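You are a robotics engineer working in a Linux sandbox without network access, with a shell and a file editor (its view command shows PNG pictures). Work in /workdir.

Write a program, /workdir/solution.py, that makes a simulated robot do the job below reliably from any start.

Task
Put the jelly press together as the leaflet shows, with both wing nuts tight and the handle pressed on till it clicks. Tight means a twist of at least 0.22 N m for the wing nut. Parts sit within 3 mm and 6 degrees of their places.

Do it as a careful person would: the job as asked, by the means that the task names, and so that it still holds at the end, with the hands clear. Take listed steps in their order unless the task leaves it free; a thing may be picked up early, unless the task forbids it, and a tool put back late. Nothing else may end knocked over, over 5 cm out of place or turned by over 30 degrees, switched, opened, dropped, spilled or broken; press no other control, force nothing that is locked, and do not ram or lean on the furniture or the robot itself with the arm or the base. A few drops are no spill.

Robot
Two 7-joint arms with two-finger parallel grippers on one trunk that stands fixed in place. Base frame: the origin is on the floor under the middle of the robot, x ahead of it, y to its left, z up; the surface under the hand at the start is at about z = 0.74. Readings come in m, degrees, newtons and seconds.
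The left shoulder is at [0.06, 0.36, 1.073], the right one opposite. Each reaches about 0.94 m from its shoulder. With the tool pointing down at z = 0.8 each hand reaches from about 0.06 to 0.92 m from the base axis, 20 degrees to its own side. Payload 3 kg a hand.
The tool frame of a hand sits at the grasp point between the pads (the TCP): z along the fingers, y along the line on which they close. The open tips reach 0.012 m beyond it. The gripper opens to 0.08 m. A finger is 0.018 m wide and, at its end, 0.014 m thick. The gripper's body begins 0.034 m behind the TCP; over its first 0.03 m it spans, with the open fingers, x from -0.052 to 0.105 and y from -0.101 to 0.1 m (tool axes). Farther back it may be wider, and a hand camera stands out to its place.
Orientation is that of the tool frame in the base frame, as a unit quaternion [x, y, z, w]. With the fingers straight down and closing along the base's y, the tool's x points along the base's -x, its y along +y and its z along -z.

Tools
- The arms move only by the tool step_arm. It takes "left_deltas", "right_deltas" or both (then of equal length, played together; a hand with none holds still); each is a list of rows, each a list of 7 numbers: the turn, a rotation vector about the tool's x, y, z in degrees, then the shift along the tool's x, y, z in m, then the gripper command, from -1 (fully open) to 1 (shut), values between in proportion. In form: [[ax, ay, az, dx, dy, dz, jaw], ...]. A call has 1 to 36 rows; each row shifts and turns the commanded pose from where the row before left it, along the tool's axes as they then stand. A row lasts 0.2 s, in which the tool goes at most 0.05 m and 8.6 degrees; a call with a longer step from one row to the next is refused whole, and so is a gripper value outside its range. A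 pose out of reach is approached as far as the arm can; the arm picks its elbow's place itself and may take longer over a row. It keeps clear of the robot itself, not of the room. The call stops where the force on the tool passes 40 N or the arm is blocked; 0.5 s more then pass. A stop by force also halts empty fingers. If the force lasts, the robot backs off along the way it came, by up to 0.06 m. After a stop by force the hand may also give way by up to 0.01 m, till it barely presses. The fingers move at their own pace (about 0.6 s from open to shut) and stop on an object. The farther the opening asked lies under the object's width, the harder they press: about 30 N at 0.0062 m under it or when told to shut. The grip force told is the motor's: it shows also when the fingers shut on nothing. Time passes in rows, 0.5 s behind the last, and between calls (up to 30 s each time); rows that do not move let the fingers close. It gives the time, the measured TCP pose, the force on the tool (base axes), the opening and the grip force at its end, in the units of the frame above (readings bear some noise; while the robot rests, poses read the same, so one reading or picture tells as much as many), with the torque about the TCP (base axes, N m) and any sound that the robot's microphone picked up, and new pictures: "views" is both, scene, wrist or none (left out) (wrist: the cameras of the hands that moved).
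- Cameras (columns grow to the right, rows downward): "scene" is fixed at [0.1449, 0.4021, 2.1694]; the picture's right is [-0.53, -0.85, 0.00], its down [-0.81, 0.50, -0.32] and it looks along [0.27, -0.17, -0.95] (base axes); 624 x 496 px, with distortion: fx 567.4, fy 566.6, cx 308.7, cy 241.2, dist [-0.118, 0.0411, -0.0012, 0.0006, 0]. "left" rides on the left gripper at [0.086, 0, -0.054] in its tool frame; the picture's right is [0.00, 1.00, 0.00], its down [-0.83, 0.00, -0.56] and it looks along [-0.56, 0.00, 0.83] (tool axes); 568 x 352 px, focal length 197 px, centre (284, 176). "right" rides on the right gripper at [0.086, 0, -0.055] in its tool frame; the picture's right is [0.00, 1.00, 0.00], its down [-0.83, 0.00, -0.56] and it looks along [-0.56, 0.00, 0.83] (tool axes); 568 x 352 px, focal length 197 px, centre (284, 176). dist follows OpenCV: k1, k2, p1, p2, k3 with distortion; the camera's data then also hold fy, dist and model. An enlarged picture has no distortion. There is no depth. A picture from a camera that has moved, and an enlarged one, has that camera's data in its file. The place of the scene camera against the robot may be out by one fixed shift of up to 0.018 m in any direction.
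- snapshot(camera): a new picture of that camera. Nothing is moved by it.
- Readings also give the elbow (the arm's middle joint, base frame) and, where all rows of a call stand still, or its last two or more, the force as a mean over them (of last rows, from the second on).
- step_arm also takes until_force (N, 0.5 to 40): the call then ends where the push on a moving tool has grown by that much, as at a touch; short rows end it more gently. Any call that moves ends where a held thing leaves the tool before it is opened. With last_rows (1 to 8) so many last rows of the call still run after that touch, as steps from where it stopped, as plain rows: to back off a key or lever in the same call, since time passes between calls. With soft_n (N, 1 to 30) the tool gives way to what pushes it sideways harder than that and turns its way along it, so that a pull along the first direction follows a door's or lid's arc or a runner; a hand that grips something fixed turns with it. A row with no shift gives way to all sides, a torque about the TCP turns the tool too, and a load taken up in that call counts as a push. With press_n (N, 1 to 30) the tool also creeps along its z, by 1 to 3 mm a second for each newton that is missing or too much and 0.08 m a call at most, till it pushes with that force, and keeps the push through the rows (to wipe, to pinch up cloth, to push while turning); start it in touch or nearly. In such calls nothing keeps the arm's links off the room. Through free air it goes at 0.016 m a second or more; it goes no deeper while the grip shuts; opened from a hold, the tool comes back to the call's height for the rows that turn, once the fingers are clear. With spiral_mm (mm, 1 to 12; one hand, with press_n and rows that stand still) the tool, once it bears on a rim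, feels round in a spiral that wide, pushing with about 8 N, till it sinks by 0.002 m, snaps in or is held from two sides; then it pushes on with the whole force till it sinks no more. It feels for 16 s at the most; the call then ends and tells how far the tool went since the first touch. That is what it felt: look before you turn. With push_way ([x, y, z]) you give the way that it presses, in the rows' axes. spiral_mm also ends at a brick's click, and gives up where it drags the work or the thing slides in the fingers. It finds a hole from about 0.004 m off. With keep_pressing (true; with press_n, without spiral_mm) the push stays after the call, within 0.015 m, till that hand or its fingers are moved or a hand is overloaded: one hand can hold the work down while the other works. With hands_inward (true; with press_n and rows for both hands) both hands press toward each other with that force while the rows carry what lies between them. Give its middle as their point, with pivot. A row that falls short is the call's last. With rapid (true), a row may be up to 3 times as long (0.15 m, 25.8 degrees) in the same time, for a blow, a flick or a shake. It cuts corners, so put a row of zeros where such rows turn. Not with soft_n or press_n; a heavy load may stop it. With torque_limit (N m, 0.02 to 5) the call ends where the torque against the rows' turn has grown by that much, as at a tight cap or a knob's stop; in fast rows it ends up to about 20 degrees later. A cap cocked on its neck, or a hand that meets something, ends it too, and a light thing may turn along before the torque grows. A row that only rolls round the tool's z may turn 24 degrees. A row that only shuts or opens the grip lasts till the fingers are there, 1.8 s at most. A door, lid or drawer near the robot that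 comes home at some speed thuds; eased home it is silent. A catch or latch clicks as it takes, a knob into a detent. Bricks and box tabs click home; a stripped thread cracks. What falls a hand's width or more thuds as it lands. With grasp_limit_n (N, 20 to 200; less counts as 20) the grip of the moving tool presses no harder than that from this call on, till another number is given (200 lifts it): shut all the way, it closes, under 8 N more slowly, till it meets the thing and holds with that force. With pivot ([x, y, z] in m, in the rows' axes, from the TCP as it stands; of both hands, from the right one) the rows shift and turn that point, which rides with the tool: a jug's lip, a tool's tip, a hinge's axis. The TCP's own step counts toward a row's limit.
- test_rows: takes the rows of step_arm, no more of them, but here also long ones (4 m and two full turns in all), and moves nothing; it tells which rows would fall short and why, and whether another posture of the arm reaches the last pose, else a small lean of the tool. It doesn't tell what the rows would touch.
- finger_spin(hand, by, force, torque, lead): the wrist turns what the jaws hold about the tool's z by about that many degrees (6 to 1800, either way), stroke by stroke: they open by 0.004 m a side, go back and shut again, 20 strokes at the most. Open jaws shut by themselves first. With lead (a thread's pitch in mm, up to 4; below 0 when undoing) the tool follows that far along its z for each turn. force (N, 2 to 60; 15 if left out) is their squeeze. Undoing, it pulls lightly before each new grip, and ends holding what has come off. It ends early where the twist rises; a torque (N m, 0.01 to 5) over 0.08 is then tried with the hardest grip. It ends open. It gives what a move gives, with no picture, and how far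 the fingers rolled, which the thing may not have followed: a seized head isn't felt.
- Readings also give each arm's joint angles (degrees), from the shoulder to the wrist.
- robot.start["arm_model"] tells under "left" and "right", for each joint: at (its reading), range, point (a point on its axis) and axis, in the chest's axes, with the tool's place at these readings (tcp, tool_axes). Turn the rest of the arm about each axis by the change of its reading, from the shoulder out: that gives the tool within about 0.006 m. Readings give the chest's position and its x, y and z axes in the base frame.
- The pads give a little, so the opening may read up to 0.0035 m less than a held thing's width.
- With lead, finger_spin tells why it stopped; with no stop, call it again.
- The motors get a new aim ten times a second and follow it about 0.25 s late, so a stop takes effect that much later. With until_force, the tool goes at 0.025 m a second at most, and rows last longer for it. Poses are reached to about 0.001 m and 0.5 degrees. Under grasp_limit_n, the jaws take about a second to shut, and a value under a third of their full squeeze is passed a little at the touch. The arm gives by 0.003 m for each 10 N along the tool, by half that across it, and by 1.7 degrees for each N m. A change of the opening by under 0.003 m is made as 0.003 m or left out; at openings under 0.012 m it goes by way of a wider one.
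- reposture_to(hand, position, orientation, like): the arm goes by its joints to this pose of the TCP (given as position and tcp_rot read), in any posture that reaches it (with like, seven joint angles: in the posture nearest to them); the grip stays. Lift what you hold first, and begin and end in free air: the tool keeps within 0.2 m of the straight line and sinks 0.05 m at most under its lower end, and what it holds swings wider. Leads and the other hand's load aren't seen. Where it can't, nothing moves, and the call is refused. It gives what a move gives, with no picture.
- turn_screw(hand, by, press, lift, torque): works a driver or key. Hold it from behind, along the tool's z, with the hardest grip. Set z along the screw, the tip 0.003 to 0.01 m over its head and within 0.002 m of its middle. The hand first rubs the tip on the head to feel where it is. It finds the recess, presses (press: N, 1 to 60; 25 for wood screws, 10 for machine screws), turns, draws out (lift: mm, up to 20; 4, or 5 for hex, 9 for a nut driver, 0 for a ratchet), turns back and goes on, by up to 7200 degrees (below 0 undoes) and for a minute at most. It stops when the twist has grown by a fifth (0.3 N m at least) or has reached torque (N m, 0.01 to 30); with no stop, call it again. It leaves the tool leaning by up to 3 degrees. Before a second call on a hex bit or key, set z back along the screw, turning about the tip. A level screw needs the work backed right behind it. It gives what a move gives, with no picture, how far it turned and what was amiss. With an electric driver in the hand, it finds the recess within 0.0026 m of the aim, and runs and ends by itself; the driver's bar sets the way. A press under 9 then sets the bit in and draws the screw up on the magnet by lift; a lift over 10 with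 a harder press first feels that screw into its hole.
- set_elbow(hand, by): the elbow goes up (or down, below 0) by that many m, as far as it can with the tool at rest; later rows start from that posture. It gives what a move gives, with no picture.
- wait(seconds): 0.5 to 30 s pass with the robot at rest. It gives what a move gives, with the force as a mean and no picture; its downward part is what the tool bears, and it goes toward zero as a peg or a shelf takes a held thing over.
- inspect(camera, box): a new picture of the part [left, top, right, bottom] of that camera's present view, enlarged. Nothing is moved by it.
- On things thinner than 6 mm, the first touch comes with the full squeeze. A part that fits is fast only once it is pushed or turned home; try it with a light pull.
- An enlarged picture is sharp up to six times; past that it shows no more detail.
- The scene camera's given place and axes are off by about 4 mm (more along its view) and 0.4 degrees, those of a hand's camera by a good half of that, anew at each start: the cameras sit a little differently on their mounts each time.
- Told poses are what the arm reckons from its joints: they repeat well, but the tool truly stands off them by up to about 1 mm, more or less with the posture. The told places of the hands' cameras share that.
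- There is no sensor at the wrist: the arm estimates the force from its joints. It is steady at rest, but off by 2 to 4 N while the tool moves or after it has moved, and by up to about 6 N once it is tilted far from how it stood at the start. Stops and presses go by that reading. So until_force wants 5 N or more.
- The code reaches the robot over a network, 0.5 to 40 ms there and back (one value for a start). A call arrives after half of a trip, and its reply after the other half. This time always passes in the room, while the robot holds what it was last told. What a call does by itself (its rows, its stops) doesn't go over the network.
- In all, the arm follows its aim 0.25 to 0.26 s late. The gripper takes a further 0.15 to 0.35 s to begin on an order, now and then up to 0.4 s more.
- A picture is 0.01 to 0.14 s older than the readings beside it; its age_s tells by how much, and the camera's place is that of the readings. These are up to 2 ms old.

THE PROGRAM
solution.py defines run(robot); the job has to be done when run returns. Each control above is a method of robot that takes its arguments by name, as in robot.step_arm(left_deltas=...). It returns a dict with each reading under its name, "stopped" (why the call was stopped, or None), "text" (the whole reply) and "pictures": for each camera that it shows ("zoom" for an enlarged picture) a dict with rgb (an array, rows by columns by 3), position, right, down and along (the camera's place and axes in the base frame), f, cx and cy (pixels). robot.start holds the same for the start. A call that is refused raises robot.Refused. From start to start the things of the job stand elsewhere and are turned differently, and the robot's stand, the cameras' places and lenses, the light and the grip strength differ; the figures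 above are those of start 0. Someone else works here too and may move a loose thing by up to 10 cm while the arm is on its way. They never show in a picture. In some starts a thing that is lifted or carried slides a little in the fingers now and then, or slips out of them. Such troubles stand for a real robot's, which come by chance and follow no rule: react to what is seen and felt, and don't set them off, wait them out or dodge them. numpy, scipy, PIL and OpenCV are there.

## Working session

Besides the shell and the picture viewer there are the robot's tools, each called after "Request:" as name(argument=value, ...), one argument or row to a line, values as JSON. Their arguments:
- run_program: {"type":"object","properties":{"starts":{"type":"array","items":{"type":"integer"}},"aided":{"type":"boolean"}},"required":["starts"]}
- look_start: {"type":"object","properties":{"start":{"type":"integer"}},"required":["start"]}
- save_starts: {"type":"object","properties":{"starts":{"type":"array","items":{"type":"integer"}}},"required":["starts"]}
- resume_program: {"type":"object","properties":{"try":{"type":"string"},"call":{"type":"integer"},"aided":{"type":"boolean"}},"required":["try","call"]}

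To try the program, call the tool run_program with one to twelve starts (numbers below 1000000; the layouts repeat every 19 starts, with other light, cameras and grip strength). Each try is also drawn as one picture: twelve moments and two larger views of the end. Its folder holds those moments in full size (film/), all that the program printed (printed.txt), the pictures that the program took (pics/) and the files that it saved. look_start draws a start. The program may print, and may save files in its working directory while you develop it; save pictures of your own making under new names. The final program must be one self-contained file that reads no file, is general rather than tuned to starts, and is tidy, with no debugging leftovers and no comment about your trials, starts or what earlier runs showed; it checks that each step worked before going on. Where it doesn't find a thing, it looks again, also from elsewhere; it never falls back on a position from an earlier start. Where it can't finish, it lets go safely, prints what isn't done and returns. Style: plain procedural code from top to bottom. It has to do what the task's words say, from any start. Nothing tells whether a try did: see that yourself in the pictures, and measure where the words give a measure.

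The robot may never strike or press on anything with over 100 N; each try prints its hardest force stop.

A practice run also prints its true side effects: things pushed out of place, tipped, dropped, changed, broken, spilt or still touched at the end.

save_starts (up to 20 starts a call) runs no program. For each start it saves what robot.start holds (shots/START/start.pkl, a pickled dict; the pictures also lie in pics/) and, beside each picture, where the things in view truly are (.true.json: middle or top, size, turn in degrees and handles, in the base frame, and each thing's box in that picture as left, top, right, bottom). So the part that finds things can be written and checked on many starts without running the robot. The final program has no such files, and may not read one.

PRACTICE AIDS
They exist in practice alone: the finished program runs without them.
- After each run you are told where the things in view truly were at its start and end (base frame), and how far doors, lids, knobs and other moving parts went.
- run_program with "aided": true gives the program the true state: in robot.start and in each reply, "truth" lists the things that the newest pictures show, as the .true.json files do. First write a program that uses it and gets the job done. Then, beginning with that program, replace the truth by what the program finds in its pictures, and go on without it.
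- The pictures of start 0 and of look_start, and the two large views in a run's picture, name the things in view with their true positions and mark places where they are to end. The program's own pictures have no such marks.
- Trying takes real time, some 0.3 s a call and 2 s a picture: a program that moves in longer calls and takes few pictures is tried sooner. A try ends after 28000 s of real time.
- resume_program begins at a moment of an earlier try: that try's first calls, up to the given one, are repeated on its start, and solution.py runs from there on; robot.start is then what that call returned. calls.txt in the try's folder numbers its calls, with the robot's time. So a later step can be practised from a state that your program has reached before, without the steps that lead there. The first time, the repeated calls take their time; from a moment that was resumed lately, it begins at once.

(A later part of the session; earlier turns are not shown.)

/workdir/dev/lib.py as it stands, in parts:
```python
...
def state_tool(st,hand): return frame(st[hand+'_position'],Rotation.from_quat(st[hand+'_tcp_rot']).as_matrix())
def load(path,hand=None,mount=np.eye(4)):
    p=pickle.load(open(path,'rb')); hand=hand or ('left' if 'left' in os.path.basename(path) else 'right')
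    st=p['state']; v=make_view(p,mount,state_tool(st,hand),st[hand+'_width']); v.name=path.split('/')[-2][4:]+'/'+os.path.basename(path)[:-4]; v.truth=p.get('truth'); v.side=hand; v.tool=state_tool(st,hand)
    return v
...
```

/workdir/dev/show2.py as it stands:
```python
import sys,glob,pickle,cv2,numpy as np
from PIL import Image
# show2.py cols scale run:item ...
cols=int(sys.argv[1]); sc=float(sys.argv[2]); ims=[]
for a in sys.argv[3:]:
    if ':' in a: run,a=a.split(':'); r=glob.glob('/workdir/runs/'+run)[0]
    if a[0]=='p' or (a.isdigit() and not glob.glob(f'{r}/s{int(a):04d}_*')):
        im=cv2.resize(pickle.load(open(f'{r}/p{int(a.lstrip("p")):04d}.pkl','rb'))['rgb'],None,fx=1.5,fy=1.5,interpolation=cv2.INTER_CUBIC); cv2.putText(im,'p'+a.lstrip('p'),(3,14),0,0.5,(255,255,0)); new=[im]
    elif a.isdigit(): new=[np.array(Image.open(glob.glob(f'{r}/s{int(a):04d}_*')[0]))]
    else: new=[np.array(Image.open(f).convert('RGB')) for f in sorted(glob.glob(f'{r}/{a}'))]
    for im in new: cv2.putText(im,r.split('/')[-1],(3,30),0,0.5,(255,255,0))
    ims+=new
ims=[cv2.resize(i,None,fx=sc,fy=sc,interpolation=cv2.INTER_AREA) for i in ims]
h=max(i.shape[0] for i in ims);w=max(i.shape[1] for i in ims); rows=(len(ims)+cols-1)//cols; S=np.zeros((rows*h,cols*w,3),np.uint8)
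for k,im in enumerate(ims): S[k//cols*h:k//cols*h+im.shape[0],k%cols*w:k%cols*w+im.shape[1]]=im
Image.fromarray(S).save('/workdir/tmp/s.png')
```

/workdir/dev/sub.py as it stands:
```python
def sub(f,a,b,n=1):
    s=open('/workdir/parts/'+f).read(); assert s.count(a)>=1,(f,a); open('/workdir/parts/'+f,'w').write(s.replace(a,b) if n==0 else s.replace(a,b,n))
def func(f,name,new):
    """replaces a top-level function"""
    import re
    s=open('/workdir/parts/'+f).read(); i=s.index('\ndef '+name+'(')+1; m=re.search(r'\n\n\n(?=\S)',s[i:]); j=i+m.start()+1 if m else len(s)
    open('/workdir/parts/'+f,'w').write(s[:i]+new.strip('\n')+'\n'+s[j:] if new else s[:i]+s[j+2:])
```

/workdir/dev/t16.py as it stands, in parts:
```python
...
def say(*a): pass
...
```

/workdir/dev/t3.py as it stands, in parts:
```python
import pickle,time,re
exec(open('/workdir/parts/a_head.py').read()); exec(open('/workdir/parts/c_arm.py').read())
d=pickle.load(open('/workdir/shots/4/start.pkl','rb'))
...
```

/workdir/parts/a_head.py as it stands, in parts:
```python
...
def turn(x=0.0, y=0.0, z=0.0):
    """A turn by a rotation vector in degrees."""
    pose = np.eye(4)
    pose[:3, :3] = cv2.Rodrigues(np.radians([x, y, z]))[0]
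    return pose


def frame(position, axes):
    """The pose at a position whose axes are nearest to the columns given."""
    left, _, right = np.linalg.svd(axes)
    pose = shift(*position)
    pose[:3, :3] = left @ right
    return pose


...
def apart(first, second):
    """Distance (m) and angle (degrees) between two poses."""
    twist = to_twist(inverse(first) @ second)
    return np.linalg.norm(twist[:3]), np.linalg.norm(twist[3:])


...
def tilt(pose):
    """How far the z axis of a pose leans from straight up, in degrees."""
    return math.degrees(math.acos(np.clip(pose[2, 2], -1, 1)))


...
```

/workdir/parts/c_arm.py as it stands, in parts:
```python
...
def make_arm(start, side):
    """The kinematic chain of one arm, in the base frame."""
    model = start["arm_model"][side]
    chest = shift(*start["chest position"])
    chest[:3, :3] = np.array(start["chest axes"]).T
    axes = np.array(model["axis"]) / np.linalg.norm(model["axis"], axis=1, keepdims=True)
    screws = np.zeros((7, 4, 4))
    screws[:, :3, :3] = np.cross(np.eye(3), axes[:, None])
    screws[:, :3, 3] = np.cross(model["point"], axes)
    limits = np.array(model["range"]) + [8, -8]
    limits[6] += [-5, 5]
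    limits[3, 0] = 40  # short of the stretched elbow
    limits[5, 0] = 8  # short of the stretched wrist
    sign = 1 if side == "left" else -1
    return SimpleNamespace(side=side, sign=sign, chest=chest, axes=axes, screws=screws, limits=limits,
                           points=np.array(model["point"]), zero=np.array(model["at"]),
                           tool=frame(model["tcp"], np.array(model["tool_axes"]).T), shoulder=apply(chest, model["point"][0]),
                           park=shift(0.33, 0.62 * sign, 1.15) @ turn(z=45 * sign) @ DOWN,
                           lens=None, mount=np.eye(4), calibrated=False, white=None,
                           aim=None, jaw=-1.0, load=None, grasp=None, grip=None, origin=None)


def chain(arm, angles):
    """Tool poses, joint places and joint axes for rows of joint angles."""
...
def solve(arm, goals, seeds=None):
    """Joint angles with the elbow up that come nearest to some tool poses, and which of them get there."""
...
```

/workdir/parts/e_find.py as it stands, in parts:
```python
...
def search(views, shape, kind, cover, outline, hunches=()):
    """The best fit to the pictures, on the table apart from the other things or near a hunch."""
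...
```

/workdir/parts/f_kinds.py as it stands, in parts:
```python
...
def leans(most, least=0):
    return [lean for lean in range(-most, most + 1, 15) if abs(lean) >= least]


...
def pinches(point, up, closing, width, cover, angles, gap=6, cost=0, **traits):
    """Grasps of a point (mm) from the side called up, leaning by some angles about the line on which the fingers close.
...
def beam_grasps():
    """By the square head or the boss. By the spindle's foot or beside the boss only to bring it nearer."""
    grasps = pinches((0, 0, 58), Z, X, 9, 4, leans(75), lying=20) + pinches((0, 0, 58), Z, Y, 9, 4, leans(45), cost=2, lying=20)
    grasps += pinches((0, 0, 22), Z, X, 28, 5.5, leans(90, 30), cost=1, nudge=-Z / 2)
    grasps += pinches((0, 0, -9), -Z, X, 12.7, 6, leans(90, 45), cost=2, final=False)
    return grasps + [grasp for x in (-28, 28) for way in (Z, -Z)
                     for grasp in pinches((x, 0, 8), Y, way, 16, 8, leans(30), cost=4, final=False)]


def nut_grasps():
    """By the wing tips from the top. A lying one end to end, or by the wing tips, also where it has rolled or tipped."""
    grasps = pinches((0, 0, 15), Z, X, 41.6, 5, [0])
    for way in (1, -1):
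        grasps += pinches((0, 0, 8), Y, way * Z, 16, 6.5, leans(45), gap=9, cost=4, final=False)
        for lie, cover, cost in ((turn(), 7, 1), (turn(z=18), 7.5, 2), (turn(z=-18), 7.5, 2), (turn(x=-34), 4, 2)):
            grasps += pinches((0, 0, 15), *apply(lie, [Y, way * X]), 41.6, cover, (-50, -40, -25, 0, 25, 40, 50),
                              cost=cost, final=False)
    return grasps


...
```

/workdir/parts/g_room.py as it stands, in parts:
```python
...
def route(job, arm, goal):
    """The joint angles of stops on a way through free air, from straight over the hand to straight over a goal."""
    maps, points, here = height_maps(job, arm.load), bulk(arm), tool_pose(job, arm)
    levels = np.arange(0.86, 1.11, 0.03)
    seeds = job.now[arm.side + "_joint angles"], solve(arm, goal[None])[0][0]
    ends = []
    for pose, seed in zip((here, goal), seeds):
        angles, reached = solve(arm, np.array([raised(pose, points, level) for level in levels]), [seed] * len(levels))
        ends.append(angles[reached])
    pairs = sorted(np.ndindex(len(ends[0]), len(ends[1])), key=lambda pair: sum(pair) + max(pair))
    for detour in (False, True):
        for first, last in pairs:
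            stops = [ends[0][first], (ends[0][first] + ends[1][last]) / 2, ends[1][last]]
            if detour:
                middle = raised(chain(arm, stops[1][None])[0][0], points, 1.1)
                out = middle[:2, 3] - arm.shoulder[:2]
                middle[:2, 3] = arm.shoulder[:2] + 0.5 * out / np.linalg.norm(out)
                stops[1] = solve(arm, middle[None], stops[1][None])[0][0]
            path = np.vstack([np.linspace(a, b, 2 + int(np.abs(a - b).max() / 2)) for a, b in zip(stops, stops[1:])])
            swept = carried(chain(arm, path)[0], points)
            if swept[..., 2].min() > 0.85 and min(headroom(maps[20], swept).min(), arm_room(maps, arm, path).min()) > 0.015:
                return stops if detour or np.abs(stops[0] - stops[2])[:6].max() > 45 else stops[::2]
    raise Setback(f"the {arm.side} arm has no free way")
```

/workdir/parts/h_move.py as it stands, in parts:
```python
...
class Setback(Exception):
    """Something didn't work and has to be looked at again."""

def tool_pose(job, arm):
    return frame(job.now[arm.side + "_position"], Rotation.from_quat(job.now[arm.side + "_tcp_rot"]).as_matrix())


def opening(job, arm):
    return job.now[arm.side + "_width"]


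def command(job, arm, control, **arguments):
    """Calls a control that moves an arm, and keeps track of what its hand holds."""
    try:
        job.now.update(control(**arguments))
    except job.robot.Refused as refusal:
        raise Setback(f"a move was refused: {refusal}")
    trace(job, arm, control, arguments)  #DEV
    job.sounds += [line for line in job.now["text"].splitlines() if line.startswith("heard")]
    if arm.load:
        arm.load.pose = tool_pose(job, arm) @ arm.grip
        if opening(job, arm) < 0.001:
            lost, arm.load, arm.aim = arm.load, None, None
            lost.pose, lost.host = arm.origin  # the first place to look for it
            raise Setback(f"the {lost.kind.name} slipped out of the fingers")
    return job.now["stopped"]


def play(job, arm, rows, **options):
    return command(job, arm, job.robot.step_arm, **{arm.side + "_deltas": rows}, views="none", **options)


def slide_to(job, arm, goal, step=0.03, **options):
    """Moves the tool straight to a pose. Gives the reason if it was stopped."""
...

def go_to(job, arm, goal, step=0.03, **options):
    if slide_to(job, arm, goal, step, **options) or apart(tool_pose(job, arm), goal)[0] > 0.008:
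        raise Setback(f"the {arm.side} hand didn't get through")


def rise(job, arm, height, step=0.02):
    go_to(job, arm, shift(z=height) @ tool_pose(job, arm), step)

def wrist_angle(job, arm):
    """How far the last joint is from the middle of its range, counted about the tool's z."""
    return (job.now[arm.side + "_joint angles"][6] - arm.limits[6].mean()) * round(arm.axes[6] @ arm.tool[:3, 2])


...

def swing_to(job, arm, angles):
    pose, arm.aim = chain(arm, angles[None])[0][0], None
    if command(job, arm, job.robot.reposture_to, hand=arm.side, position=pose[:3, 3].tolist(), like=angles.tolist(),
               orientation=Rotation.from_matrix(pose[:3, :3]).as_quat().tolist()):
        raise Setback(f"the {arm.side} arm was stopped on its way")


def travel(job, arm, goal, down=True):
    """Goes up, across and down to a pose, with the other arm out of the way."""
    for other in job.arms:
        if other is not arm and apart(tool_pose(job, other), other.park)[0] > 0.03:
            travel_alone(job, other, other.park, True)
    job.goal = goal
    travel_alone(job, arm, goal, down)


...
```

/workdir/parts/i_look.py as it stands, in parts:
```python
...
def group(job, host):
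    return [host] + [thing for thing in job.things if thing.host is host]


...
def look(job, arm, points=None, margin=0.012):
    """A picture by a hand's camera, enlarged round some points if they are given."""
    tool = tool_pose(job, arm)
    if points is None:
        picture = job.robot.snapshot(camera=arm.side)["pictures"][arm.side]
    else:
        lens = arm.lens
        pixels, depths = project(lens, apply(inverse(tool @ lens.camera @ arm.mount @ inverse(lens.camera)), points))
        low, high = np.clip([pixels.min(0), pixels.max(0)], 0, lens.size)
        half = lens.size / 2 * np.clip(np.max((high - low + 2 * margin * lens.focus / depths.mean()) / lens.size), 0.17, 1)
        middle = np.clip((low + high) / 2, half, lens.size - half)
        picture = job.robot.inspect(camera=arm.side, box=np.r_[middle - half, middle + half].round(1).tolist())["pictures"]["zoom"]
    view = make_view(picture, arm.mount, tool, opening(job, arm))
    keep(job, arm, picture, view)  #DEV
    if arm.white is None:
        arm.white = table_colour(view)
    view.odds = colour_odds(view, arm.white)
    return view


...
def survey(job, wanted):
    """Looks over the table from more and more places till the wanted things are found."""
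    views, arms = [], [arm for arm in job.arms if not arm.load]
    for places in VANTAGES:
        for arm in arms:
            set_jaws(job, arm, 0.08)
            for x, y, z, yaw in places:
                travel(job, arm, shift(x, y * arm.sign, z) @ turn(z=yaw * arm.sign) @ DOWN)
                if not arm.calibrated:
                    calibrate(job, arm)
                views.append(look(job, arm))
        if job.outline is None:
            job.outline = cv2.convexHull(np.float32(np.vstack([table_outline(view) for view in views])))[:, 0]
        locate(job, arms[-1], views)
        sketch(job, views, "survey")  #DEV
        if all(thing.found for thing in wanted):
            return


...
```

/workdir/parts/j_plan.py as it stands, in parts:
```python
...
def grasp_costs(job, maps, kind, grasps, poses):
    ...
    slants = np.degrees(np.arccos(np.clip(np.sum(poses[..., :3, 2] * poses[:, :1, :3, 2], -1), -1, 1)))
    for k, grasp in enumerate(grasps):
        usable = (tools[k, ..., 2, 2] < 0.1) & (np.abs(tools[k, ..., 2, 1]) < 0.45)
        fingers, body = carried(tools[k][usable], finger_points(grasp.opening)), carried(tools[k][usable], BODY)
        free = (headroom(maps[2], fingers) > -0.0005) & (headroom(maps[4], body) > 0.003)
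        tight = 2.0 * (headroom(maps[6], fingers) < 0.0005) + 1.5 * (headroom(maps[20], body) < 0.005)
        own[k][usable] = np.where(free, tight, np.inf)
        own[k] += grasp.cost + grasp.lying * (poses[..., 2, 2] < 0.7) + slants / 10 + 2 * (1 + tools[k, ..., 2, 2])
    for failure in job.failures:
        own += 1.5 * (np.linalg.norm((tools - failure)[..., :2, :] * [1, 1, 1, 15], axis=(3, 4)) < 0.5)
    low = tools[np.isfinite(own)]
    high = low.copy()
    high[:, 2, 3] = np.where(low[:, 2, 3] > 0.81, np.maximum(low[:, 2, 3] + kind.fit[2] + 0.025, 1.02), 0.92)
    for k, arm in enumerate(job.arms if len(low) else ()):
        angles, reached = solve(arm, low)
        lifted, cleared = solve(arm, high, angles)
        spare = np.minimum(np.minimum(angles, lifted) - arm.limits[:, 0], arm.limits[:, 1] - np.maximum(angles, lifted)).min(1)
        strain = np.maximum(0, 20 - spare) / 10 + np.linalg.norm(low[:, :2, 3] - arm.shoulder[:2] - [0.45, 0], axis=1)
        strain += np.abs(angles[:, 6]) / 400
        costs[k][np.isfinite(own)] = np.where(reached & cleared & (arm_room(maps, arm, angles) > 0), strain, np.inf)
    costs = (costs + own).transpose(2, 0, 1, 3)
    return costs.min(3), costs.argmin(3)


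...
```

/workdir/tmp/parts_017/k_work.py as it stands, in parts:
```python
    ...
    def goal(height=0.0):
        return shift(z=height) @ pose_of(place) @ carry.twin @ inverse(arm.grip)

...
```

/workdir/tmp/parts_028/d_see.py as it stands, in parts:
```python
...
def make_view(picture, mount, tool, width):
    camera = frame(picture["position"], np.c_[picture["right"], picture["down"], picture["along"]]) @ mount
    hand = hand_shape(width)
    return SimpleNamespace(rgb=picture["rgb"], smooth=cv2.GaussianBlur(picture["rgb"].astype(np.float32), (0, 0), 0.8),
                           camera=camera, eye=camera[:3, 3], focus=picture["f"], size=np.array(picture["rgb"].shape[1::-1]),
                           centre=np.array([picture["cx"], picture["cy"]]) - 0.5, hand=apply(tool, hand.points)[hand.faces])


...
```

```bash
cd /workdir/runs && f(){ echo "== $1 $2"; awk -v a=$2 -v b=$3 '$1>=a && $1<=b' 029_start$1/log.txt | cut -c1-140; awk -v a=$4 -v b=$5 '$1>=a && $1<=b' 029_start$1/trace.txt | sed -E 's/ q\[.*\]//' | cut -c1-190; }; f 15 372 400 379 386; f 18 245 272 253 253; f 10 526 552 533 535; f 0 395 420 401 404;  f 0 452 461 456 461; f 11 500 510 505 510; cd ..; python dev/show2.py 3 0.7 029_start18:251 254 029_start10:531 534 029_start0:51
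```

```text
== 15 372
 373   place 0.95 (-0.1 0.1 -0.3 -0.1 0.0 0.0)
 373   seated 0.84 (-0.1 -0.8 0.1 -0.1 -0.1 -0.1)
 373 PLAN nut 15.03 right 41.60 1.39 False [0.5432 0.2377 0.7566 h148 t154]
 377 look_at nut 1.68 0.86 (1.4 -2.4 -1.5 -2.6 -0.2 -1.0)
 380   between 0.78 (-0.0 1.0 0.5 0.9 0.3 0.6)
 381 gripped nut 41.60 41.00 (0.2 -0.3 0.3 -0.1 0.1 -0.1)
 384   STOP stopped (right hand): the held thing left the tool; the commanded pose is now the measured one
 384   HEARD heard: thud
 384 SETBACK the nut slipped out of the fingers
 385   HEARD heard: thud
 400 search nut 0.00 0.00 [0.5564 0.2273 0.7467 h-122 t88]
 379 t577 right 7 {'until_force': 8} [0.5438 0.2352 0.7546 h147 t157] w53.8 g0.2 F(-2.7 1.0 -1.3) T[-0.01, -0.2, 0.2] 
 381 t578 right 1  [0.5438 0.2351 0.7544 h147 t157] w41.0 g38.8 F(-2.7 1.0 -1.2) T[-0.02, -0.22, 0.2] 
 382 t580 right 4  [0.5440 0.2349 0.7739 h147 t157] w41.0 g38.7 F(-0.7 1.0 -1.9) T[-0.05, 0.01, 0.0] 
 383 t582 right 6  [0.5445 0.2348 0.8768 h147 t157] w41.0 g38.8 F(-0.1 0.6 -1.3) T[0.06, 0.02, -0.05] 
 384 t584 right swing  [0.5307 0.2309 0.8807 h-172 t172] w0.0 g29.8 F(0.2 1.0 -2.1) T[-0.18, 0.15, 0.04] stopped (right hand): the held thing left the tool; the commanded pose is now the mea
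 385 t586 right 4  [0.5291 0.2316 0.9204 h-172 t172] w0.0 g30.7 F(-0.7 0.9 -2.2) T[-0.02, 0.06, 0.05] 
 386 t587 left 1  [0.3300 0.6201 1.1503 h-135 t180] w80.0 g0.1 F(-0.6 0.8 -1.1) T[-0.05, -0.11, 0.18] 
== 18 245
 251 look_at hoop 0.88 0.82 (0.1 0.8 -0.7 -0.1 0.2 1.8)
 254   between 0.04 (0.9 0.1 -0.1 -0.7 0.0 0.0)
 254 SETBACK the hoop isn't between the fingers
 270 search hoop 1.42 0.99 [0.8075 -0.2100 0.7398 h29 t0]
 271   zoomed 1.42 0.99 [0.8075 -0.2100 0.7398 h29 t0]
 271 PLAN hoop 0.73 right 3.00 0.00 True [0.7926 -0.2610 0.7615 h164 t180]
 253 t369 right 7 {'until_force': 8} [0.7122 -0.2892 0.7608 h158 t180] w11.5 g0.0 F(-0.4 -0.5 0.5) T[0.02, 0.08, 0.1] 
== 10 526
 529 look_at nut 1.57 0.91 (0.3 -0.2 -0.2 0.4 -1.3 2.0)
 533   between 0.86 (0.2 0.2 -0.1 0.2 0.3 -0.6)
 534 gripped nut 41.60 26.70 (-1.9 0.1 -8.1 0.1 0.4 -0.3)
 535 SETBACK the fingers missed the nut
 550 PLAN nut 20.36 left 41.60 2.39 False [0.5128 0.3438 0.7564 h35 t156]
 534 t822 left 1  [0.5161 0.3368 0.7634 h32 t156] w26.7 g37.2 F(1.5 2.6 12.3) T[-0.17, 0.12, 0.32] 
 535 t824 left 1  [0.5162 0.3370 0.7637 h32 t156] w53.7 g0.1 F(0.1 3.5 -1.0) T[-0.48, 0.01, 0.26] 
== 0 395
 396   between 0.85 (0.3 -1.7 0.7 0.9 0.5 0.1)
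 397 gripped nut 41.60 41.20 (-0.1 0.5 -0.3 -0.2 -0.1 -0.2)
 402   load 0.95 (-1.4 -1.0 0.7 0.3 -5.0 0.4)
 404   STOP stopped in row 11 (left hand): the held thing left the tool; the commanded pose is now the measured one
 404   HEARD heard: thud
 404 SETBACK the nut slipped out of the fingers
 418 search nut 1.38 0.99 [0.6576 0.0928 0.7489 h-39 t91]
 419   zoomed 1.75 0.97 [0.6579 0.0908 0.7543 h-47 t124]
 419 PLAN nut 22.43 right 41.60 1.00 False [0.6680 -0.1793 0.7539 h127 t179]
 401 t622 left swing  [0.5227 0.0844 1.0606 h0 t155] w41.2 g29.9 F(2.6 0.2 1.0) T[-0.04, 0.27, -0.07] 
 403 t624 left 1  [0.5249 0.0827 1.0613 h1 t160] w41.2 g29.7 F(1.3 1.2 2.5) T[-0.08, -0.04, -0.05] 
 404 t626 left 14  [0.5241 0.0824 0.8513 h1 t160] w0.0 g15.2 F(1.5 -0.5 2.2) T[-0.02, 0.16, -0.03] stopped in row 11 (left hand): the held thing left the tool; the commanded pose is now the 
== 0 452
 453   between 0.82 (-0.1 0.4 0.4 0.8 0.4 -0.4)
 454 gripped nut 41.60 40.00 (-0.5 -0.5 -1.3 0.3 0.4 -0.4)
 459   load 0.78 (-1.5 0.3 0.0 -0.5 -0.3 -0.5)
 460   STOP stopped in row 1 (left hand): the held thing left the tool; the commanded pose is now the measured one
 460   HEARD heard: thud
 460 SETBACK the left hand didn't get through
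 461 SETBACK the nut slipped out of the fingers
 456 t731 left 6  [0.5225 0.0965 0.8831 h61 t156] w39.9 g29.4 F(2.0 -0.2 -0.4) T[0.03, 0.19, -0.14] 
 457 t733 left swing  [0.5480 0.2002 0.8858 h125 t145] w40.0 g30.2 F(2.2 -2.3 0.8) T[0.32, 0.05, -0.26] 
 458 t736 left swing  [0.5416 0.3326 0.9086 h-168 t129] w40.0 g29.8 F(2.4 -1.4 1.9) T[0.12, -0.09, -0.39] 
 460 t737 left 1  [0.5414 0.3321 0.9087 h-169 t128] w17.6 g0.1 F(1.1 -0.5 2.5) T[0.01, -0.1, -0.33] stopped in row 1 (left hand): the held thing left the tool; the commanded pose is now the 
 461 t738 left 5  [0.5412 0.3320 0.9485 h-169 t128] w0.0 g22.9 F(2.4 0.2 -1.2) T[-0.02, 0.31, -0.12] 
== 11 500
 504 look_at nut 1.78 0.94 (-0.2 2.2 0.1 -1.1 0.4 3.0)
 507   between 0.83 (0.3 0.3 -0.8 0.3 -0.2 -0.1)
 508 gripped nut 41.60 40.90 (1.0 -0.6 -0.3 -0.0 -0.1 0.3)
 509   STOP stopped in row 5 (right hand): the held thing left the tool; the commanded pose is now the measured one
 509 SETBACK the right hand didn't get through
 510 SETBACK the nut slipped out of the fingers
 505 t804 right 8 {'until_force': 8} [0.7308 -0.0740 0.7968 h123 t179] w54.1 g0.1 F(1.4 -1.0 2.3) T[0.28, 0.15, 0.18] 
 506 t806 right 7 {'until_force': 8} [0.7297 -0.0733 0.7623 h123 t179] w54.1 g0.1 F(1.1 0.3 0.7) T[0.06, 0.1, 0.04] 
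 508 t808 right 1  [0.7296 -0.0732 0.7623 h123 t179] w40.9 g39.7 F(1.3 0.3 0.9) T[0.06, 0.07, 0.06] 
 509 t809 right 5  [0.7293 -0.0733 0.7826 h123 t179] w18.6 g0.1 F(2.9 -0.5 2.6) T[0.29, 0.29, 0.01] stopped in row 5 (right hand): the held thing left the tool; the commanded pose is now the
 510 t811 right 4  [0.7291 -0.0734 0.8227 h123 t179] w0.0 g29.4 F(1.0 -1.0 1.4) T[0.32, 0.1, 0.08] Traceback (most recent call last):
  File "/workdir/dev/show2.py", line 8, in <module>
    im=cv2.resize(pickle.load(open(f'{r}/p{int(a.lstrip("p")):04d}.pkl','rb'))['rgb'],None,fx=1.5,fy=1.5,interpolation=cv2.INTER_CUBIC); cv2.putText(im,'p'+a.lstrip('p'),(3,14),0,0.5,(255,255,0)); new=[im]
                              ~~~~^^^^^^^^^^^^^^^^^^^^^^^^^^^^^^^^^^^^^^^^^^^
FileNotFoundError: [Errno 2] No such file or directory: '/workdir/runs/029_start10/p0531.pkl'
```

View /workdir/tmp/s.png

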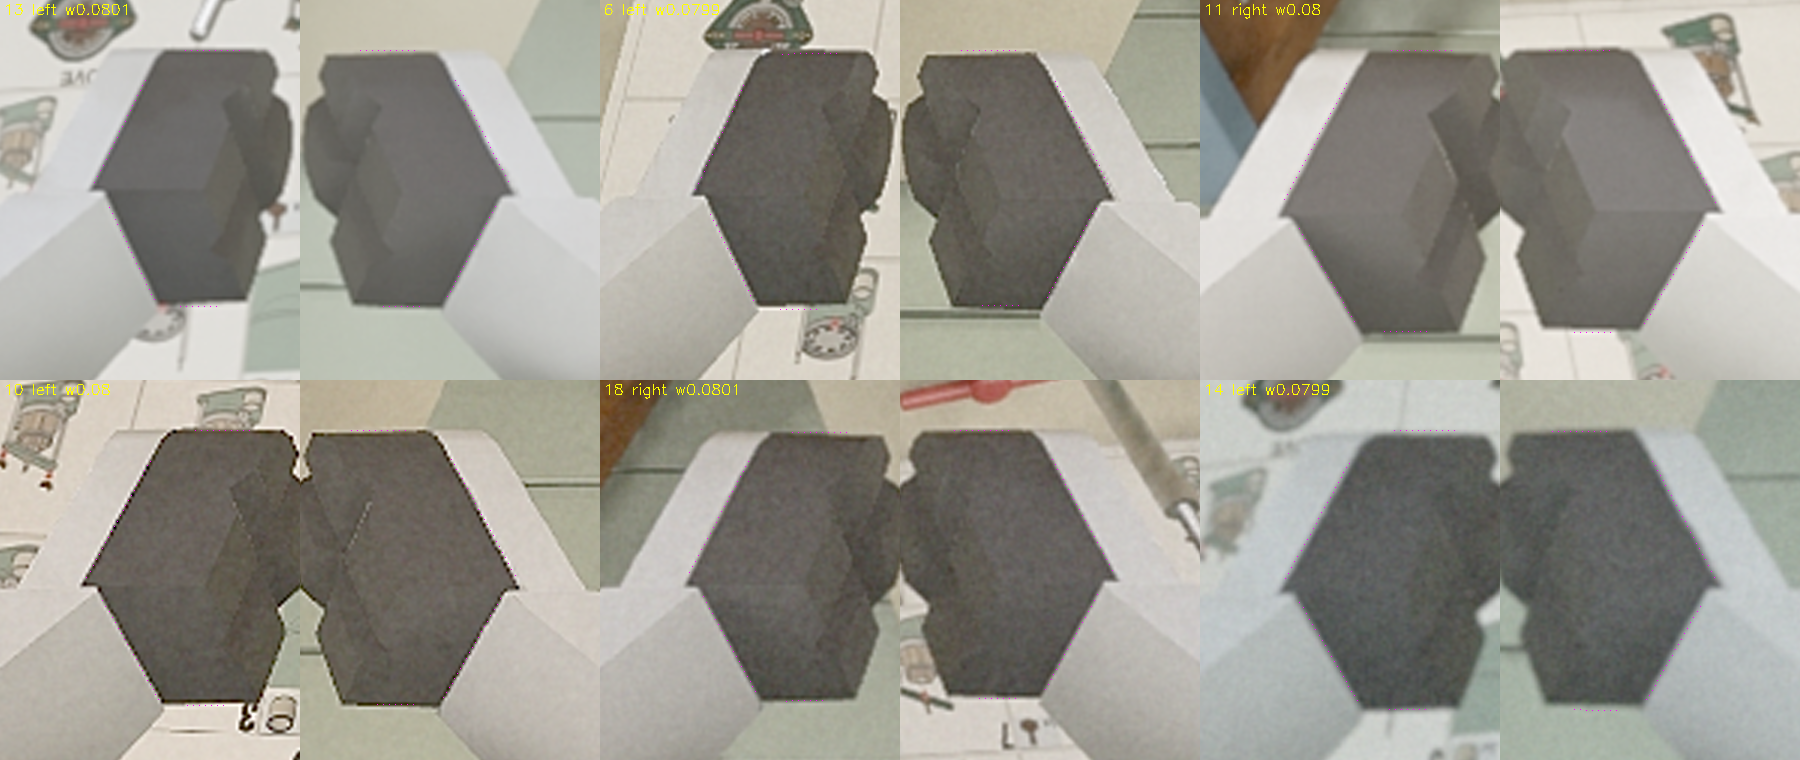

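```bash
cd /workdir && python - <<'E'
import glob,re
import numpy as np
for f in sorted(glob.glob('runs/02[4-9]_start*/log.txt')):
    out=[];name=None;n=0
    for l in open(f):
        w=l.split()
        if w[1]=='gripped': name=w[2]; n+=1; width=w[3:5]
        if w[1]=='load':
            v=np.array([float(x) for x in re.search(r'\((.*)\)',l).group(1).split()]); sup=float(w[3] if w[2]=='again' else w[2])
            if sup>0.6 and (np.linalg.norm(v[:3])>2.6 or np.linalg.norm(v[3:])>6): out.append(f"{w[0]}:{name}{np.round(v).astype(int).tolist()}".replace(' ',''))
        if 'slipped' in l: out.append(f"{w[0]}:SLIP-{name}")
    print(f.split('/')[1],n,*out)
E
grep -h "look_at" runs/029_*/log.txt | awk '{print $3,$4,$5}' | sort -k2 -n | head -14 | tr '\n' ';'
```

```text
024_start16 0
025_start16 0
026_start16 0
027_start16 5 476:nut[-1,-3,-1,0,2,-1]
028_start1 11 413:SLIP-stave 652:stave[1,0,2,0,-2,0]
028_start3 15 57:pan[-3,0,1,0,0,0]
028_start5 13 122:stave[0,-1,3,0,1,0]
028_start7 16 84:stave[-2,0,4,0,0,0] 459:nut[0,-1,0,-7,1,-4]
029_start0 25 256:stave[0,-2,-2,-1,0,0] 296:SLIP-ram 356:beam[-3,0,2,0,18,0] 404:SLIP-nut 461:SLIP-nut 720:nut[0,-1,1,5,3,2] 788:nut[2,-1,3,-4,-19,0] 790:nut[2,0,0,4,-8,-1] 832:nut[2,-1,3,-3,-21,-1] 834:nut[1,0,0,3,-7,-2]
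029_start10 21 271:stave[3,0,2,0,-3,0] 324:hoop[-1,1,2,3,0,1] 430:nut[0,-1,3,1,0,0]
029_start11 21 242:stave[1,0,4,0,-1,0] 510:SLIP-nut
029_start13 18 36:cup[-3,0,0,0,0,0] 168:stave[4,1,-1,0,0,0] 430:nut[-2,1,-3,0,-1,0]
029_start14 20 488:nut[-3,0,2,3,-2,-4] 514:nut[-2,-2,-1,1,0,-1]
029_start15 18 59:SLIP-pan 88:pan[2,2,1,9,-12,0] 221:stave[1,-1,6,0,-1,0] 365:beam[1,0,3,0,0,0] 384:SLIP-nut
029_start17 9 83:stave[-2,-1,3,0,0,0]
029_start18 19 59:pan[-3,-1,0,0,2,0] 81:stave[-1,1,2,0,0,0] 164:stave[0,1,4,1,2,1] 164:stave[0,1,8,1,0,0]
029_start3 16
029_start4 21 524:nut[-1,-2,2,1,1,0]
029_start6 24 438:nut[-1,0,0,2,7,-4] 462:nut[0,0,1,4,1,-5] 593:nut[-1,0,0,-1,6,4]
029_start8 26 59:pan[-3,-1,1,0,0,0] 467:SLIP-nut 489:SLIP-nut 513:SLIP-nut 540:SLIP-nut 563:SLIP-nut 590:SLIP-nut 613:SLIP-nut 639:SLIP-nut 665:SLIP-nut 688:SLIP-nut
nut -0.00 0.00;nut 0.00 0.00;hoop 0.88 0.80;hoop 0.88 0.82;hoop 1.05 0.78;hoop 1.07 0.93;hoop 1.08 0.78;hoop 1.09 0.86;hoop 1.10 0.84;hoop 1.12 0.88;hoop 1.13 0.85;hoop 1.15 0.80;hoop 1.17 0.84;pan 1.17 0.87;
```

```bash
cd /workdir && awk '$1>=529 && $1<=534' runs/029_start10/trace.txt | sed -E 's/ q\[.*\]//' | cut -c1-220; cd dev; cat > t24.py <<'E'
exec(open('/workdir/dev/lib.py').read())
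for r in sorted(glob.glob('/workdir/runs/029_start*')):
    log=open(r+'/log.txt').read().splitlines(); out=[]
    for f in sorted(glob.glob(r+'/s*_aim_beam.jpg')):
        n=int(os.path.basename(f)[1:5]); p=pickle.load(open(f'{r}/p{n:04d}.pkl','rb')); T=state_tool(p['state'],p['side'])
        b=[t for t in p['things'] if t[0]=='beam'][0][1]
        pl=[l.split()[2] for l in log if int(l.split()[0])==n and l.split()[1]=='place']
        dn=[l.split('(')[1].split(')')[0].split()[:3] for l in log if n<int(l.split()[0])<=n+2 and l.split()[1]=='down']
        if dn or pl: out.append(f"{n}: w{p['state'][p['side']+'_width']*1e3:.0f} lean{180-tilt(T):.0f} xz{T[2,0]:.1f} bt{tilt(b):.0f} pl{pl} {dn}")
    print(r[-7:]); [print('   ',o) for o in out[:4]+out[4:][-2:]]
E
python t24.py
```

```text
 530 t817 left 8 {'until_force': 8} [0.5144 0.3364 0.7908 h32 t156] w54.0 g0.1 F(0.9 3.0 -0.1) T[-0.35, 0.14, 0.21] 
 531 t820 left 8 {'until_force': 8} [0.5143 0.3368 0.7569 h32 t156] w54.0 g0.1 F(1.9 3.3 -0.1) T[-0.52, 0.07, 0.23] stopped in row 8 (left hand): the force on the tool changed by as much as was asked; the commanded pose 
 532 t820 left 1  [0.5143 0.3371 0.7581 h32 t156] w54.0 g0.0 F(1.4 3.7 -0.6) T[-0.59, 0.16, 0.28] 
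 534 t822 left 1  [0.5161 0.3368 0.7634 h32 t156] w26.7 g37.2 F(1.5 2.6 12.3) T[-0.17, 0.12, 0.32] 
_start0
    381: w9 lean40 xz-0.6 bt0 pl['0.96'] [['0.2', '0.1', '-0.1']]
start10
    372: w27 lean45 xz-0.7 bt1 pl['0.86'] []
    375: w27 lean44 xz-0.7 bt0 pl['0.93'] [['-0.4', '0.2', '-0.3']]
start11
    354: w27 lean45 xz-0.7 bt0 pl['0.93'] []
    357: w27 lean44 xz-0.7 bt0 pl['0.98'] [['-0.1', '1.1', '-0.9']]
start13
    299: w9 lean0 xz-0.0 bt0 pl['0.95'] []
    302: w9 lean0 xz0.0 bt0 pl['0.95'] [['0.1', '-0.6', '0.1']]
start14
    328: w27 lean45 xz-0.7 bt0 pl['0.94'] []
    331: w27 lean44 xz-0.7 bt0 pl['0.98'] [['-0.5', '0.2', '-0.3']]
start15
    365: w9 lean0 xz-0.0 bt0 pl['0.94'] []
    368: w9 lean0 xz-0.0 bt0 pl['0.91'] [['-0.5', '-0.0', '0.2']]
start17
start18
    330: w9 lean0 xz-0.0 bt0 pl['0.94'] []
    333: w9 lean0 xz-0.0 bt0 pl['0.92'] [['-0.3', '-0.0', '-0.2']]
_start3
    332: w9 lean0 xz-0.0 bt0 pl['0.94'] []
    335: w9 lean0 xz0.0 bt0 pl['0.96'] [['-0.3', '0.6', '0.0']]
_start4
    335: w28 lean45 xz-0.7 bt0 pl['0.93'] []
    338: w28 lean44 xz-0.7 bt0 pl['0.95'] [['0.2', '-0.0', '-0.1']]
_start6
    313: w9 lean30 xz-0.5 bt1 pl[] [['-13.7', '0.2', '-21.7']]
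    317: w9 lean30 xz-0.5 bt1 pl[] [['-13.1', '-0.3', '-23.2']]
    321: w9 lean30 xz-0.5 bt1 pl[] [['-14.7', '-1.5', '-20.2']]
    325: w9 lean32 xz-0.5 bt1 pl[] [['-13.5', '0.5', '-23.5']]
    366: w9 lean1 xz-0.0 bt0 pl['0.88'] []
    369: w9 lean1 xz-0.0 bt1 pl['0.91'] [['-1.0', '0.3', '-0.0']]
_start8
    324: w28 lean75 xz1.0 bt0 pl[] [['25.5', '-0.7', '-6.8']]
    328: w28 lean75 xz1.0 bt0 pl[] [['25.9', '-0.4', '-6.7']]
    332: w28 lean75 xz1.0 bt0 pl[] [['26.4', '0.1', '-6.1']]
    336: w28 lean75 xz1.0 bt0 pl[] [['26.5', '-0.2', '-8.2']]
    380: w9 lean0 xz0.0 bt0 pl['0.93'] []
    383: w9 lean1 xz-0.0 bt0 pl['0.93'] [['-0.0', '-0.3', '-0.6']]
```

```bash
cd /workdir && python dev/show2.py 2 0.8 029_start6:310 313 029_start0:381 029_start10:533
```

```text
(no output)
```

View /workdir/tmp/s.png

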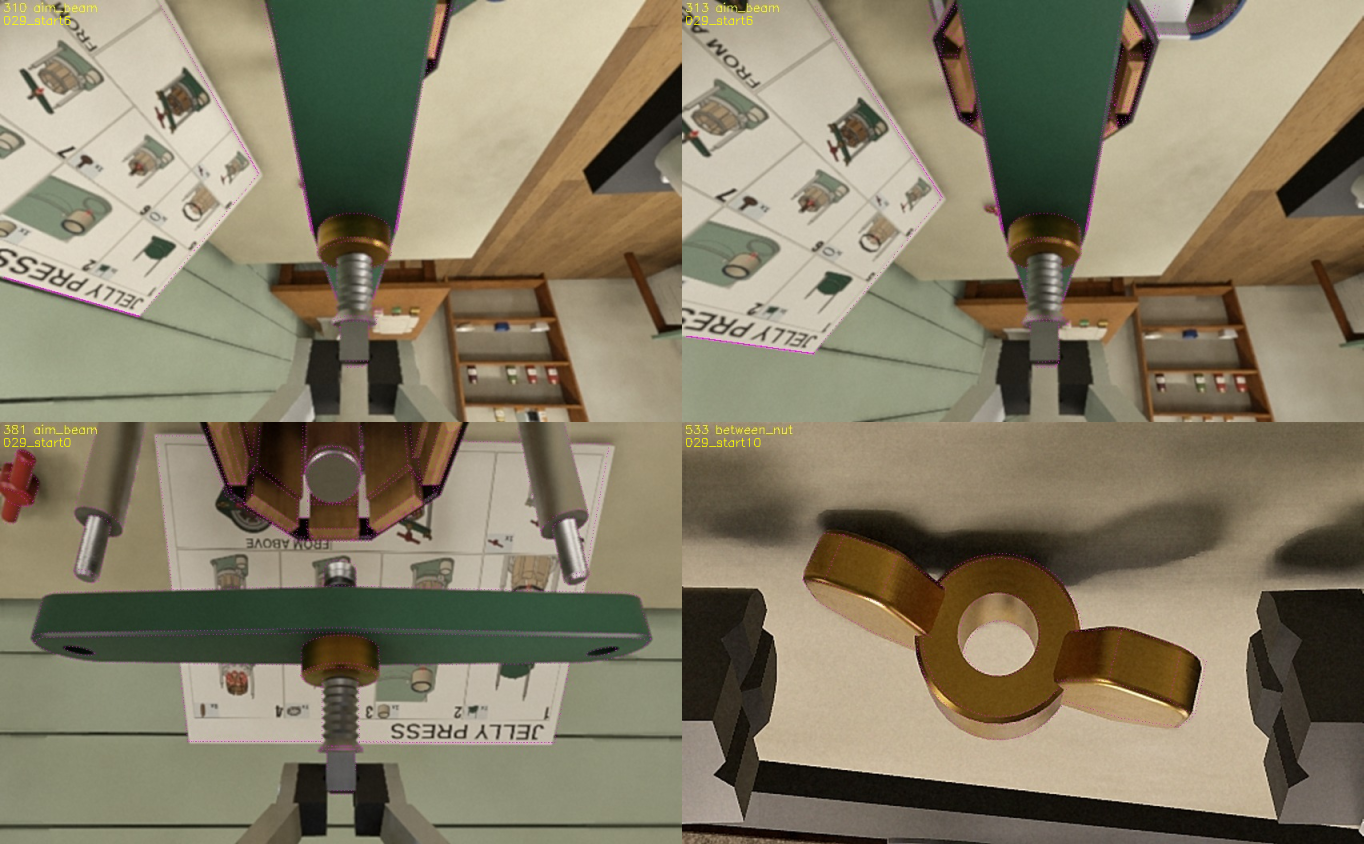

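```bash
cd /workdir && grep -h -A3 "STOP.*torque grew" runs/029_start{4,6,10,11,14,18}/log.txt | grep seated | cut -c1-70; cp -r parts tmp/parts_029; cd dev && cat > e30.py <<'E'
from sub import *
# --- arms
sub('c_arm.py','''    limits[6] += [-5, 5]
''','''    limits[6] += [-5, 5]
    limits[0, 1] = 63  # the elbow short of the trunk
''')
sub('c_arm.py','lens=None, mount=np.eye(4), calibrated=False, white=None,','lens=None, mount=np.eye(4), calibrated=False, white=None, pivot=np.zeros(3),')
# --- route
sub('g_room.py','''        ends.append(angles[reached])
''','''        ends.append(angles[reached] if reached.any() else np.array([seed]))
''')
sub('g_room.py','''    seeds = job.now[arm.side + "_joint angles"], solve(arm, goal[None])[0][0]
''','''    seeds = joint_angles(job, arm), solve(arm, goal[None])[0][0]
''')
# --- moving
func('h_move.py','tool_pose','''
def tool_pose(job, arm):
    axes = Rotation.from_quat(job.now[arm.side + "_tcp_rot"]).as_matrix()
    return frame(job.now[arm.side + "_position"] + axes @ arm.pivot, axes)


def joint_angles(job, arm):
    return np.array(job.now[arm.side + "_joint angles"])


def grip_force(job, arm):
    return job.now[arm.side + "_grip_force"]
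''')
sub('h_move.py','''    try:
        job.now.update(control(**arguments))
    except job.robot.Refused as refusal:
        raise Setback(f"a move was refused: {refusal}")
''','''    job.now.update(control(**arguments))
''')
func('h_move.py','play','''
def play(job, arm, rows, **options):
    return command(job, arm, job.robot.step_arm, **{arm.side + "_deltas": rows}, pivot=arm.pivot.tolist(), views="none", **options)
''')
func('h_move.py','go_to','''
def go_to(job, arm, goal, step=0.03, **options):
    stop = slide_to(job, arm, goal, step, **options)
    distance, angle = apart(tool_pose(job, arm), goal)
    if stop or distance > 0.008 or angle > 6:
        raise Setback(f"the {arm.side} hand didn't get through")
''')
sub('h_move.py','''(job.now[arm.side + "_joint angles"][6] - arm.limits[6].mean())''','''(joint_angles(job, arm)[6] - arm.limits[6].mean())''')
func('h_move.py','roll','''
def roll(job, arm, angle, step=8.5, **options):
    """Turns the tool about its z. Gives the reason if it was stopped."""
    count = min(36, math.ceil(abs(angle) / step + 0.001))
    stop = play(job, arm, [[0, 0, float(np.clip(angle / count, -8.5, 8.5)), 0, 0, 0, arm.jaw]] * count, **options)
    arm.aim = None if stop or arm.aim is None else arm.aim @ turn(z=angle)
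    return stop
''')
func('h_move.py','set_jaws','''
def set_jaws(job, arm, width, force=200):
    arm.jaw = float(np.clip(1 - width / 0.04, -1, 1))
    for _ in range(2):
        if not play(job, arm, [[0, 0, 0, 0, 0, 0, arm.jaw]], grasp_limit_n=force):
            break
''')
func('h_move.py','swing_to','''
def swing_to(job, arm, angles):
    """Goes to some joint angles. Where the robot won't, the tool goes the same way and leaves the elbow to it."""
    poses, arm.aim = chain(arm, np.linspace(joint_angles(job, arm), angles, 5)[1:])[0], None
    try:
        if command(job, arm, job.robot.reposture_to, hand=arm.side, position=poses[-1, :3, 3].tolist(), like=angles.tolist(),
                   orientation=Rotation.from_matrix(poses[-1, :3, :3]).as_quat().tolist()):
            raise Setback(f"the {arm.side} arm was stopped on its way")
    except job.robot.Refused:
        say("  REFUSED", angles, poses[-1])  #DEV
        for pose in poses:
            go_to(job, arm, pose)
''')
sub('h_move.py','    job.goal = goal\n','    job.goal = arm, goal\n')
# --- looking
sub('i_look.py','''    view = make_view(picture, arm.mount, tool, opening(job, arm))
''','''    picture = {**picture, "position": picture["position"] + tool[:3, :3] @ arm.pivot}
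    view = make_view(picture, arm.mount, tool, opening(job, arm))
''')
# --- kinds
sub('f_kinds.py','''    grasps = pinches((0, 0, 58), Z, X, 9, 4, leans(75), lying=20) + pinches((0, 0, 58), Z, Y, 9, 4, leans(45), cost=2, lying=20)
    grasps += pinches((0, 0, 22), Z, X, 28, 5.5, leans(90, 30), cost=1, nudge=-Z / 2)
''','''    grasps = pinches((0, 0, 58), Z, Y, 9, 6, leans(45), cost=2, lying=20, final=False)
    for lean in leans(90):
        grasps += pinches((0, 0, 58), Z, X, 9, 6, [lean], lying=20, final=abs(lean) <= 45)
        if abs(lean) >= 30:
            grasps += pinches((0, 0, 22), Z, X, 28, 5.5, [lean], cost=1, nudge=-Z / 2, final=abs(lean) <= 45)
''')
sub('f_kinds.py','"""By the square head or the boss. By the spindle\'s foot or beside the boss only to bring it nearer."""','"""By the square head or the boss, with both posts in the camera\'s sight. Other ways only to bring it nearer."""')
sub('f_kinds.py','pinches((0, 0, 15), Z, X, 41.6, 5, [0])','pinches((0, 0, 15), Z, X, 41.6, 9, [0])')
# --- plan
sub('j_plan.py','''    for failure in job.failures:
        own += 1.5 * (np.linalg.norm((tools - failure)[..., :2, :] * [1, 1, 1, 15], axis=(3, 4)) < 0.5)
''','')
sub('j_plan.py','''        spare = np.minimum(np.minimum(angles, lifted) - arm.limits[:, 0], arm.limits[:, 1] - np.maximum(angles, lifted)).min(1)
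        strain = np.maximum(0, 20 - spare) / 10 + np.linalg.norm(low[:, :2, 3] - arm.shoulder[:2] - [0.45, 0], axis=1)
        strain += np.abs(angles[:, 6]) / 400
''','''        spare = np.minimum(np.minimum(angles, lifted) - arm.limits[:, 0], arm.limits[:, 1] - np.maximum(angles, lifted))
        strain = np.maximum(0, 20 - spare[:, 1:].min(1)) / 10 + np.linalg.norm(low[:, :2, 3] - arm.shoulder[:2] - [0.45, 0], axis=1)
        strain += np.abs(angles[:, 6]) / 400 + np.abs(angles[:, 2]) / 20
        for failure in [goal for culprit, goal in job.failures if culprit is arm]:
            strain += 3 * np.exp(-np.sum(((low - failure)[:, :2] * [1.5, 1.5, 1.5, 15]) ** 2, (1, 2)))
''')
E
PYTHONPATH=. python e30.py && cat t16.py | head -50
```

```text
 461   seated 0.96 (-0.1 0.2 0.3 -0.4 0.2 10.3)
 613   seated 0.87 (-0.1 -0.5 0.4 -0.2 0.2 -25.1)
 578   seated 0.97 (-0.0 -0.0 -0.0 -0.2 -0.2 15.6)
 712   seated 0.91 (-0.1 -0.1 0.3 -1.5 0.7 78.2)
 496   seated 0.92 (0.1 -0.4 0.5 -0.0 -0.0 -29.0)
 661   seated 0.94 (0.5 0.3 -0.4 0.0 -0.5 24.1)
 474   seated 0.89 (-0.5 0.3 -0.5 -0.3 -0.9 42.7)
 613   seated 0.91 (-0.6 0.3 -0.1 -0.2 -0.9 74.3)
 447   seated 0.96 (0.2 -0.5 -0.7 -1.4 -1.8 -85.5)
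 605   seated 0.82 (-0.6 -0.7 0.6 -1.0 0.4 83.3)
 450   seated 0.88 (-0.3 -0.2 -0.2 -0.0 -0.7 -20.9)
 557   seated 0.90 (1.1 -0.8 -1.0 -0.6 -0.2 -9.4)
from lib import *
def say(*a): pass
def chainplan(job,t,place,label):
    print('==',label,t.kind.name,fmt(t.pose))
    for _ in range(4):
        t0=time.time(); c=plan(job,t,place)
        if c.cost==np.inf: print('   NO PLAN'); return
        g=c.grasp; arm=c.arm; goal=pose_of(c.place)@c.twin@g.pose
        print(f'   cost {c.cost:.1f} {arm.side} w{g.width*1e3:.0f} open{g.opening*1e3:.0f} gc{g.cost:.1f} from {fmt(c.start)} to {fmt(goal)} thing {fmt(pose_of(c.place)@c.twin)} {time.time()-t0:.0f}s')
        for pose,name in ((arm.park,'park'),(c.start,'start')):
            q=solve(arm,pose[None])[0][0]; job.now[arm.side+'_joint angles']=q; job.now[arm.side+'_position']=pose[:3,3]; job.now[arm.side+'_tcp_rot']=Rotation.from_matrix(pose[:3,:3]).as_quat()
            try:
                if name=='park': arm.jaw=1-g.opening/.04; route(job,arm,shift(z=.07)@c.start)
                else:
                    arm.load,arm.grip,arm.jaw=t,inverse(g.pose),1; route(job,arm,shift(z=c.place.rise)@goal)
            except Setback as e: print('     ',name,e)
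            arm.load=None
        if c.place is place: return
        t.pose=pose_of(c.place); t.host,t.seat=c.place.host,c.place.seat
if __name__=='__main__':
    job=at_call('028_start3',479); chainplan(job,named(job,'nut')[1],leaflet_steps(job)[14][1],'3')
    job=layout(17); build_up(job,13); chainplan(job,max(named(job,'nut'),key=lambda t:t.pose[0,3]),leaflet_steps(job)[14][1],'17')
    job=layout(6); build_up(job,15); chainplan(job,named(job,'handle')[0],leaflet_steps(job)[15][1],'6')
    for k in (0,1):
        job=at_call('028_start7',358); chainplan(job,named(job,'nut')[k],leaflet_steps(job)[13][1],'7')
        job=at_call('028_start5',341); chainplan(job,named(job,'nut')[k],leaflet_steps(job)[13][1],'5')
    for lie in (shift(z=.009)@turn(x=90)@turn(z=18),shift(z=.0143)@turn(x=124)):
        job=at_call('028_start7',358); t=named(job,'nut')[0]; t.pose=shift(.48,.37,.74)@turn(z=-30)@lie; chainplan(job,t,leaflet_steps(job)[13][1],'odd')
```

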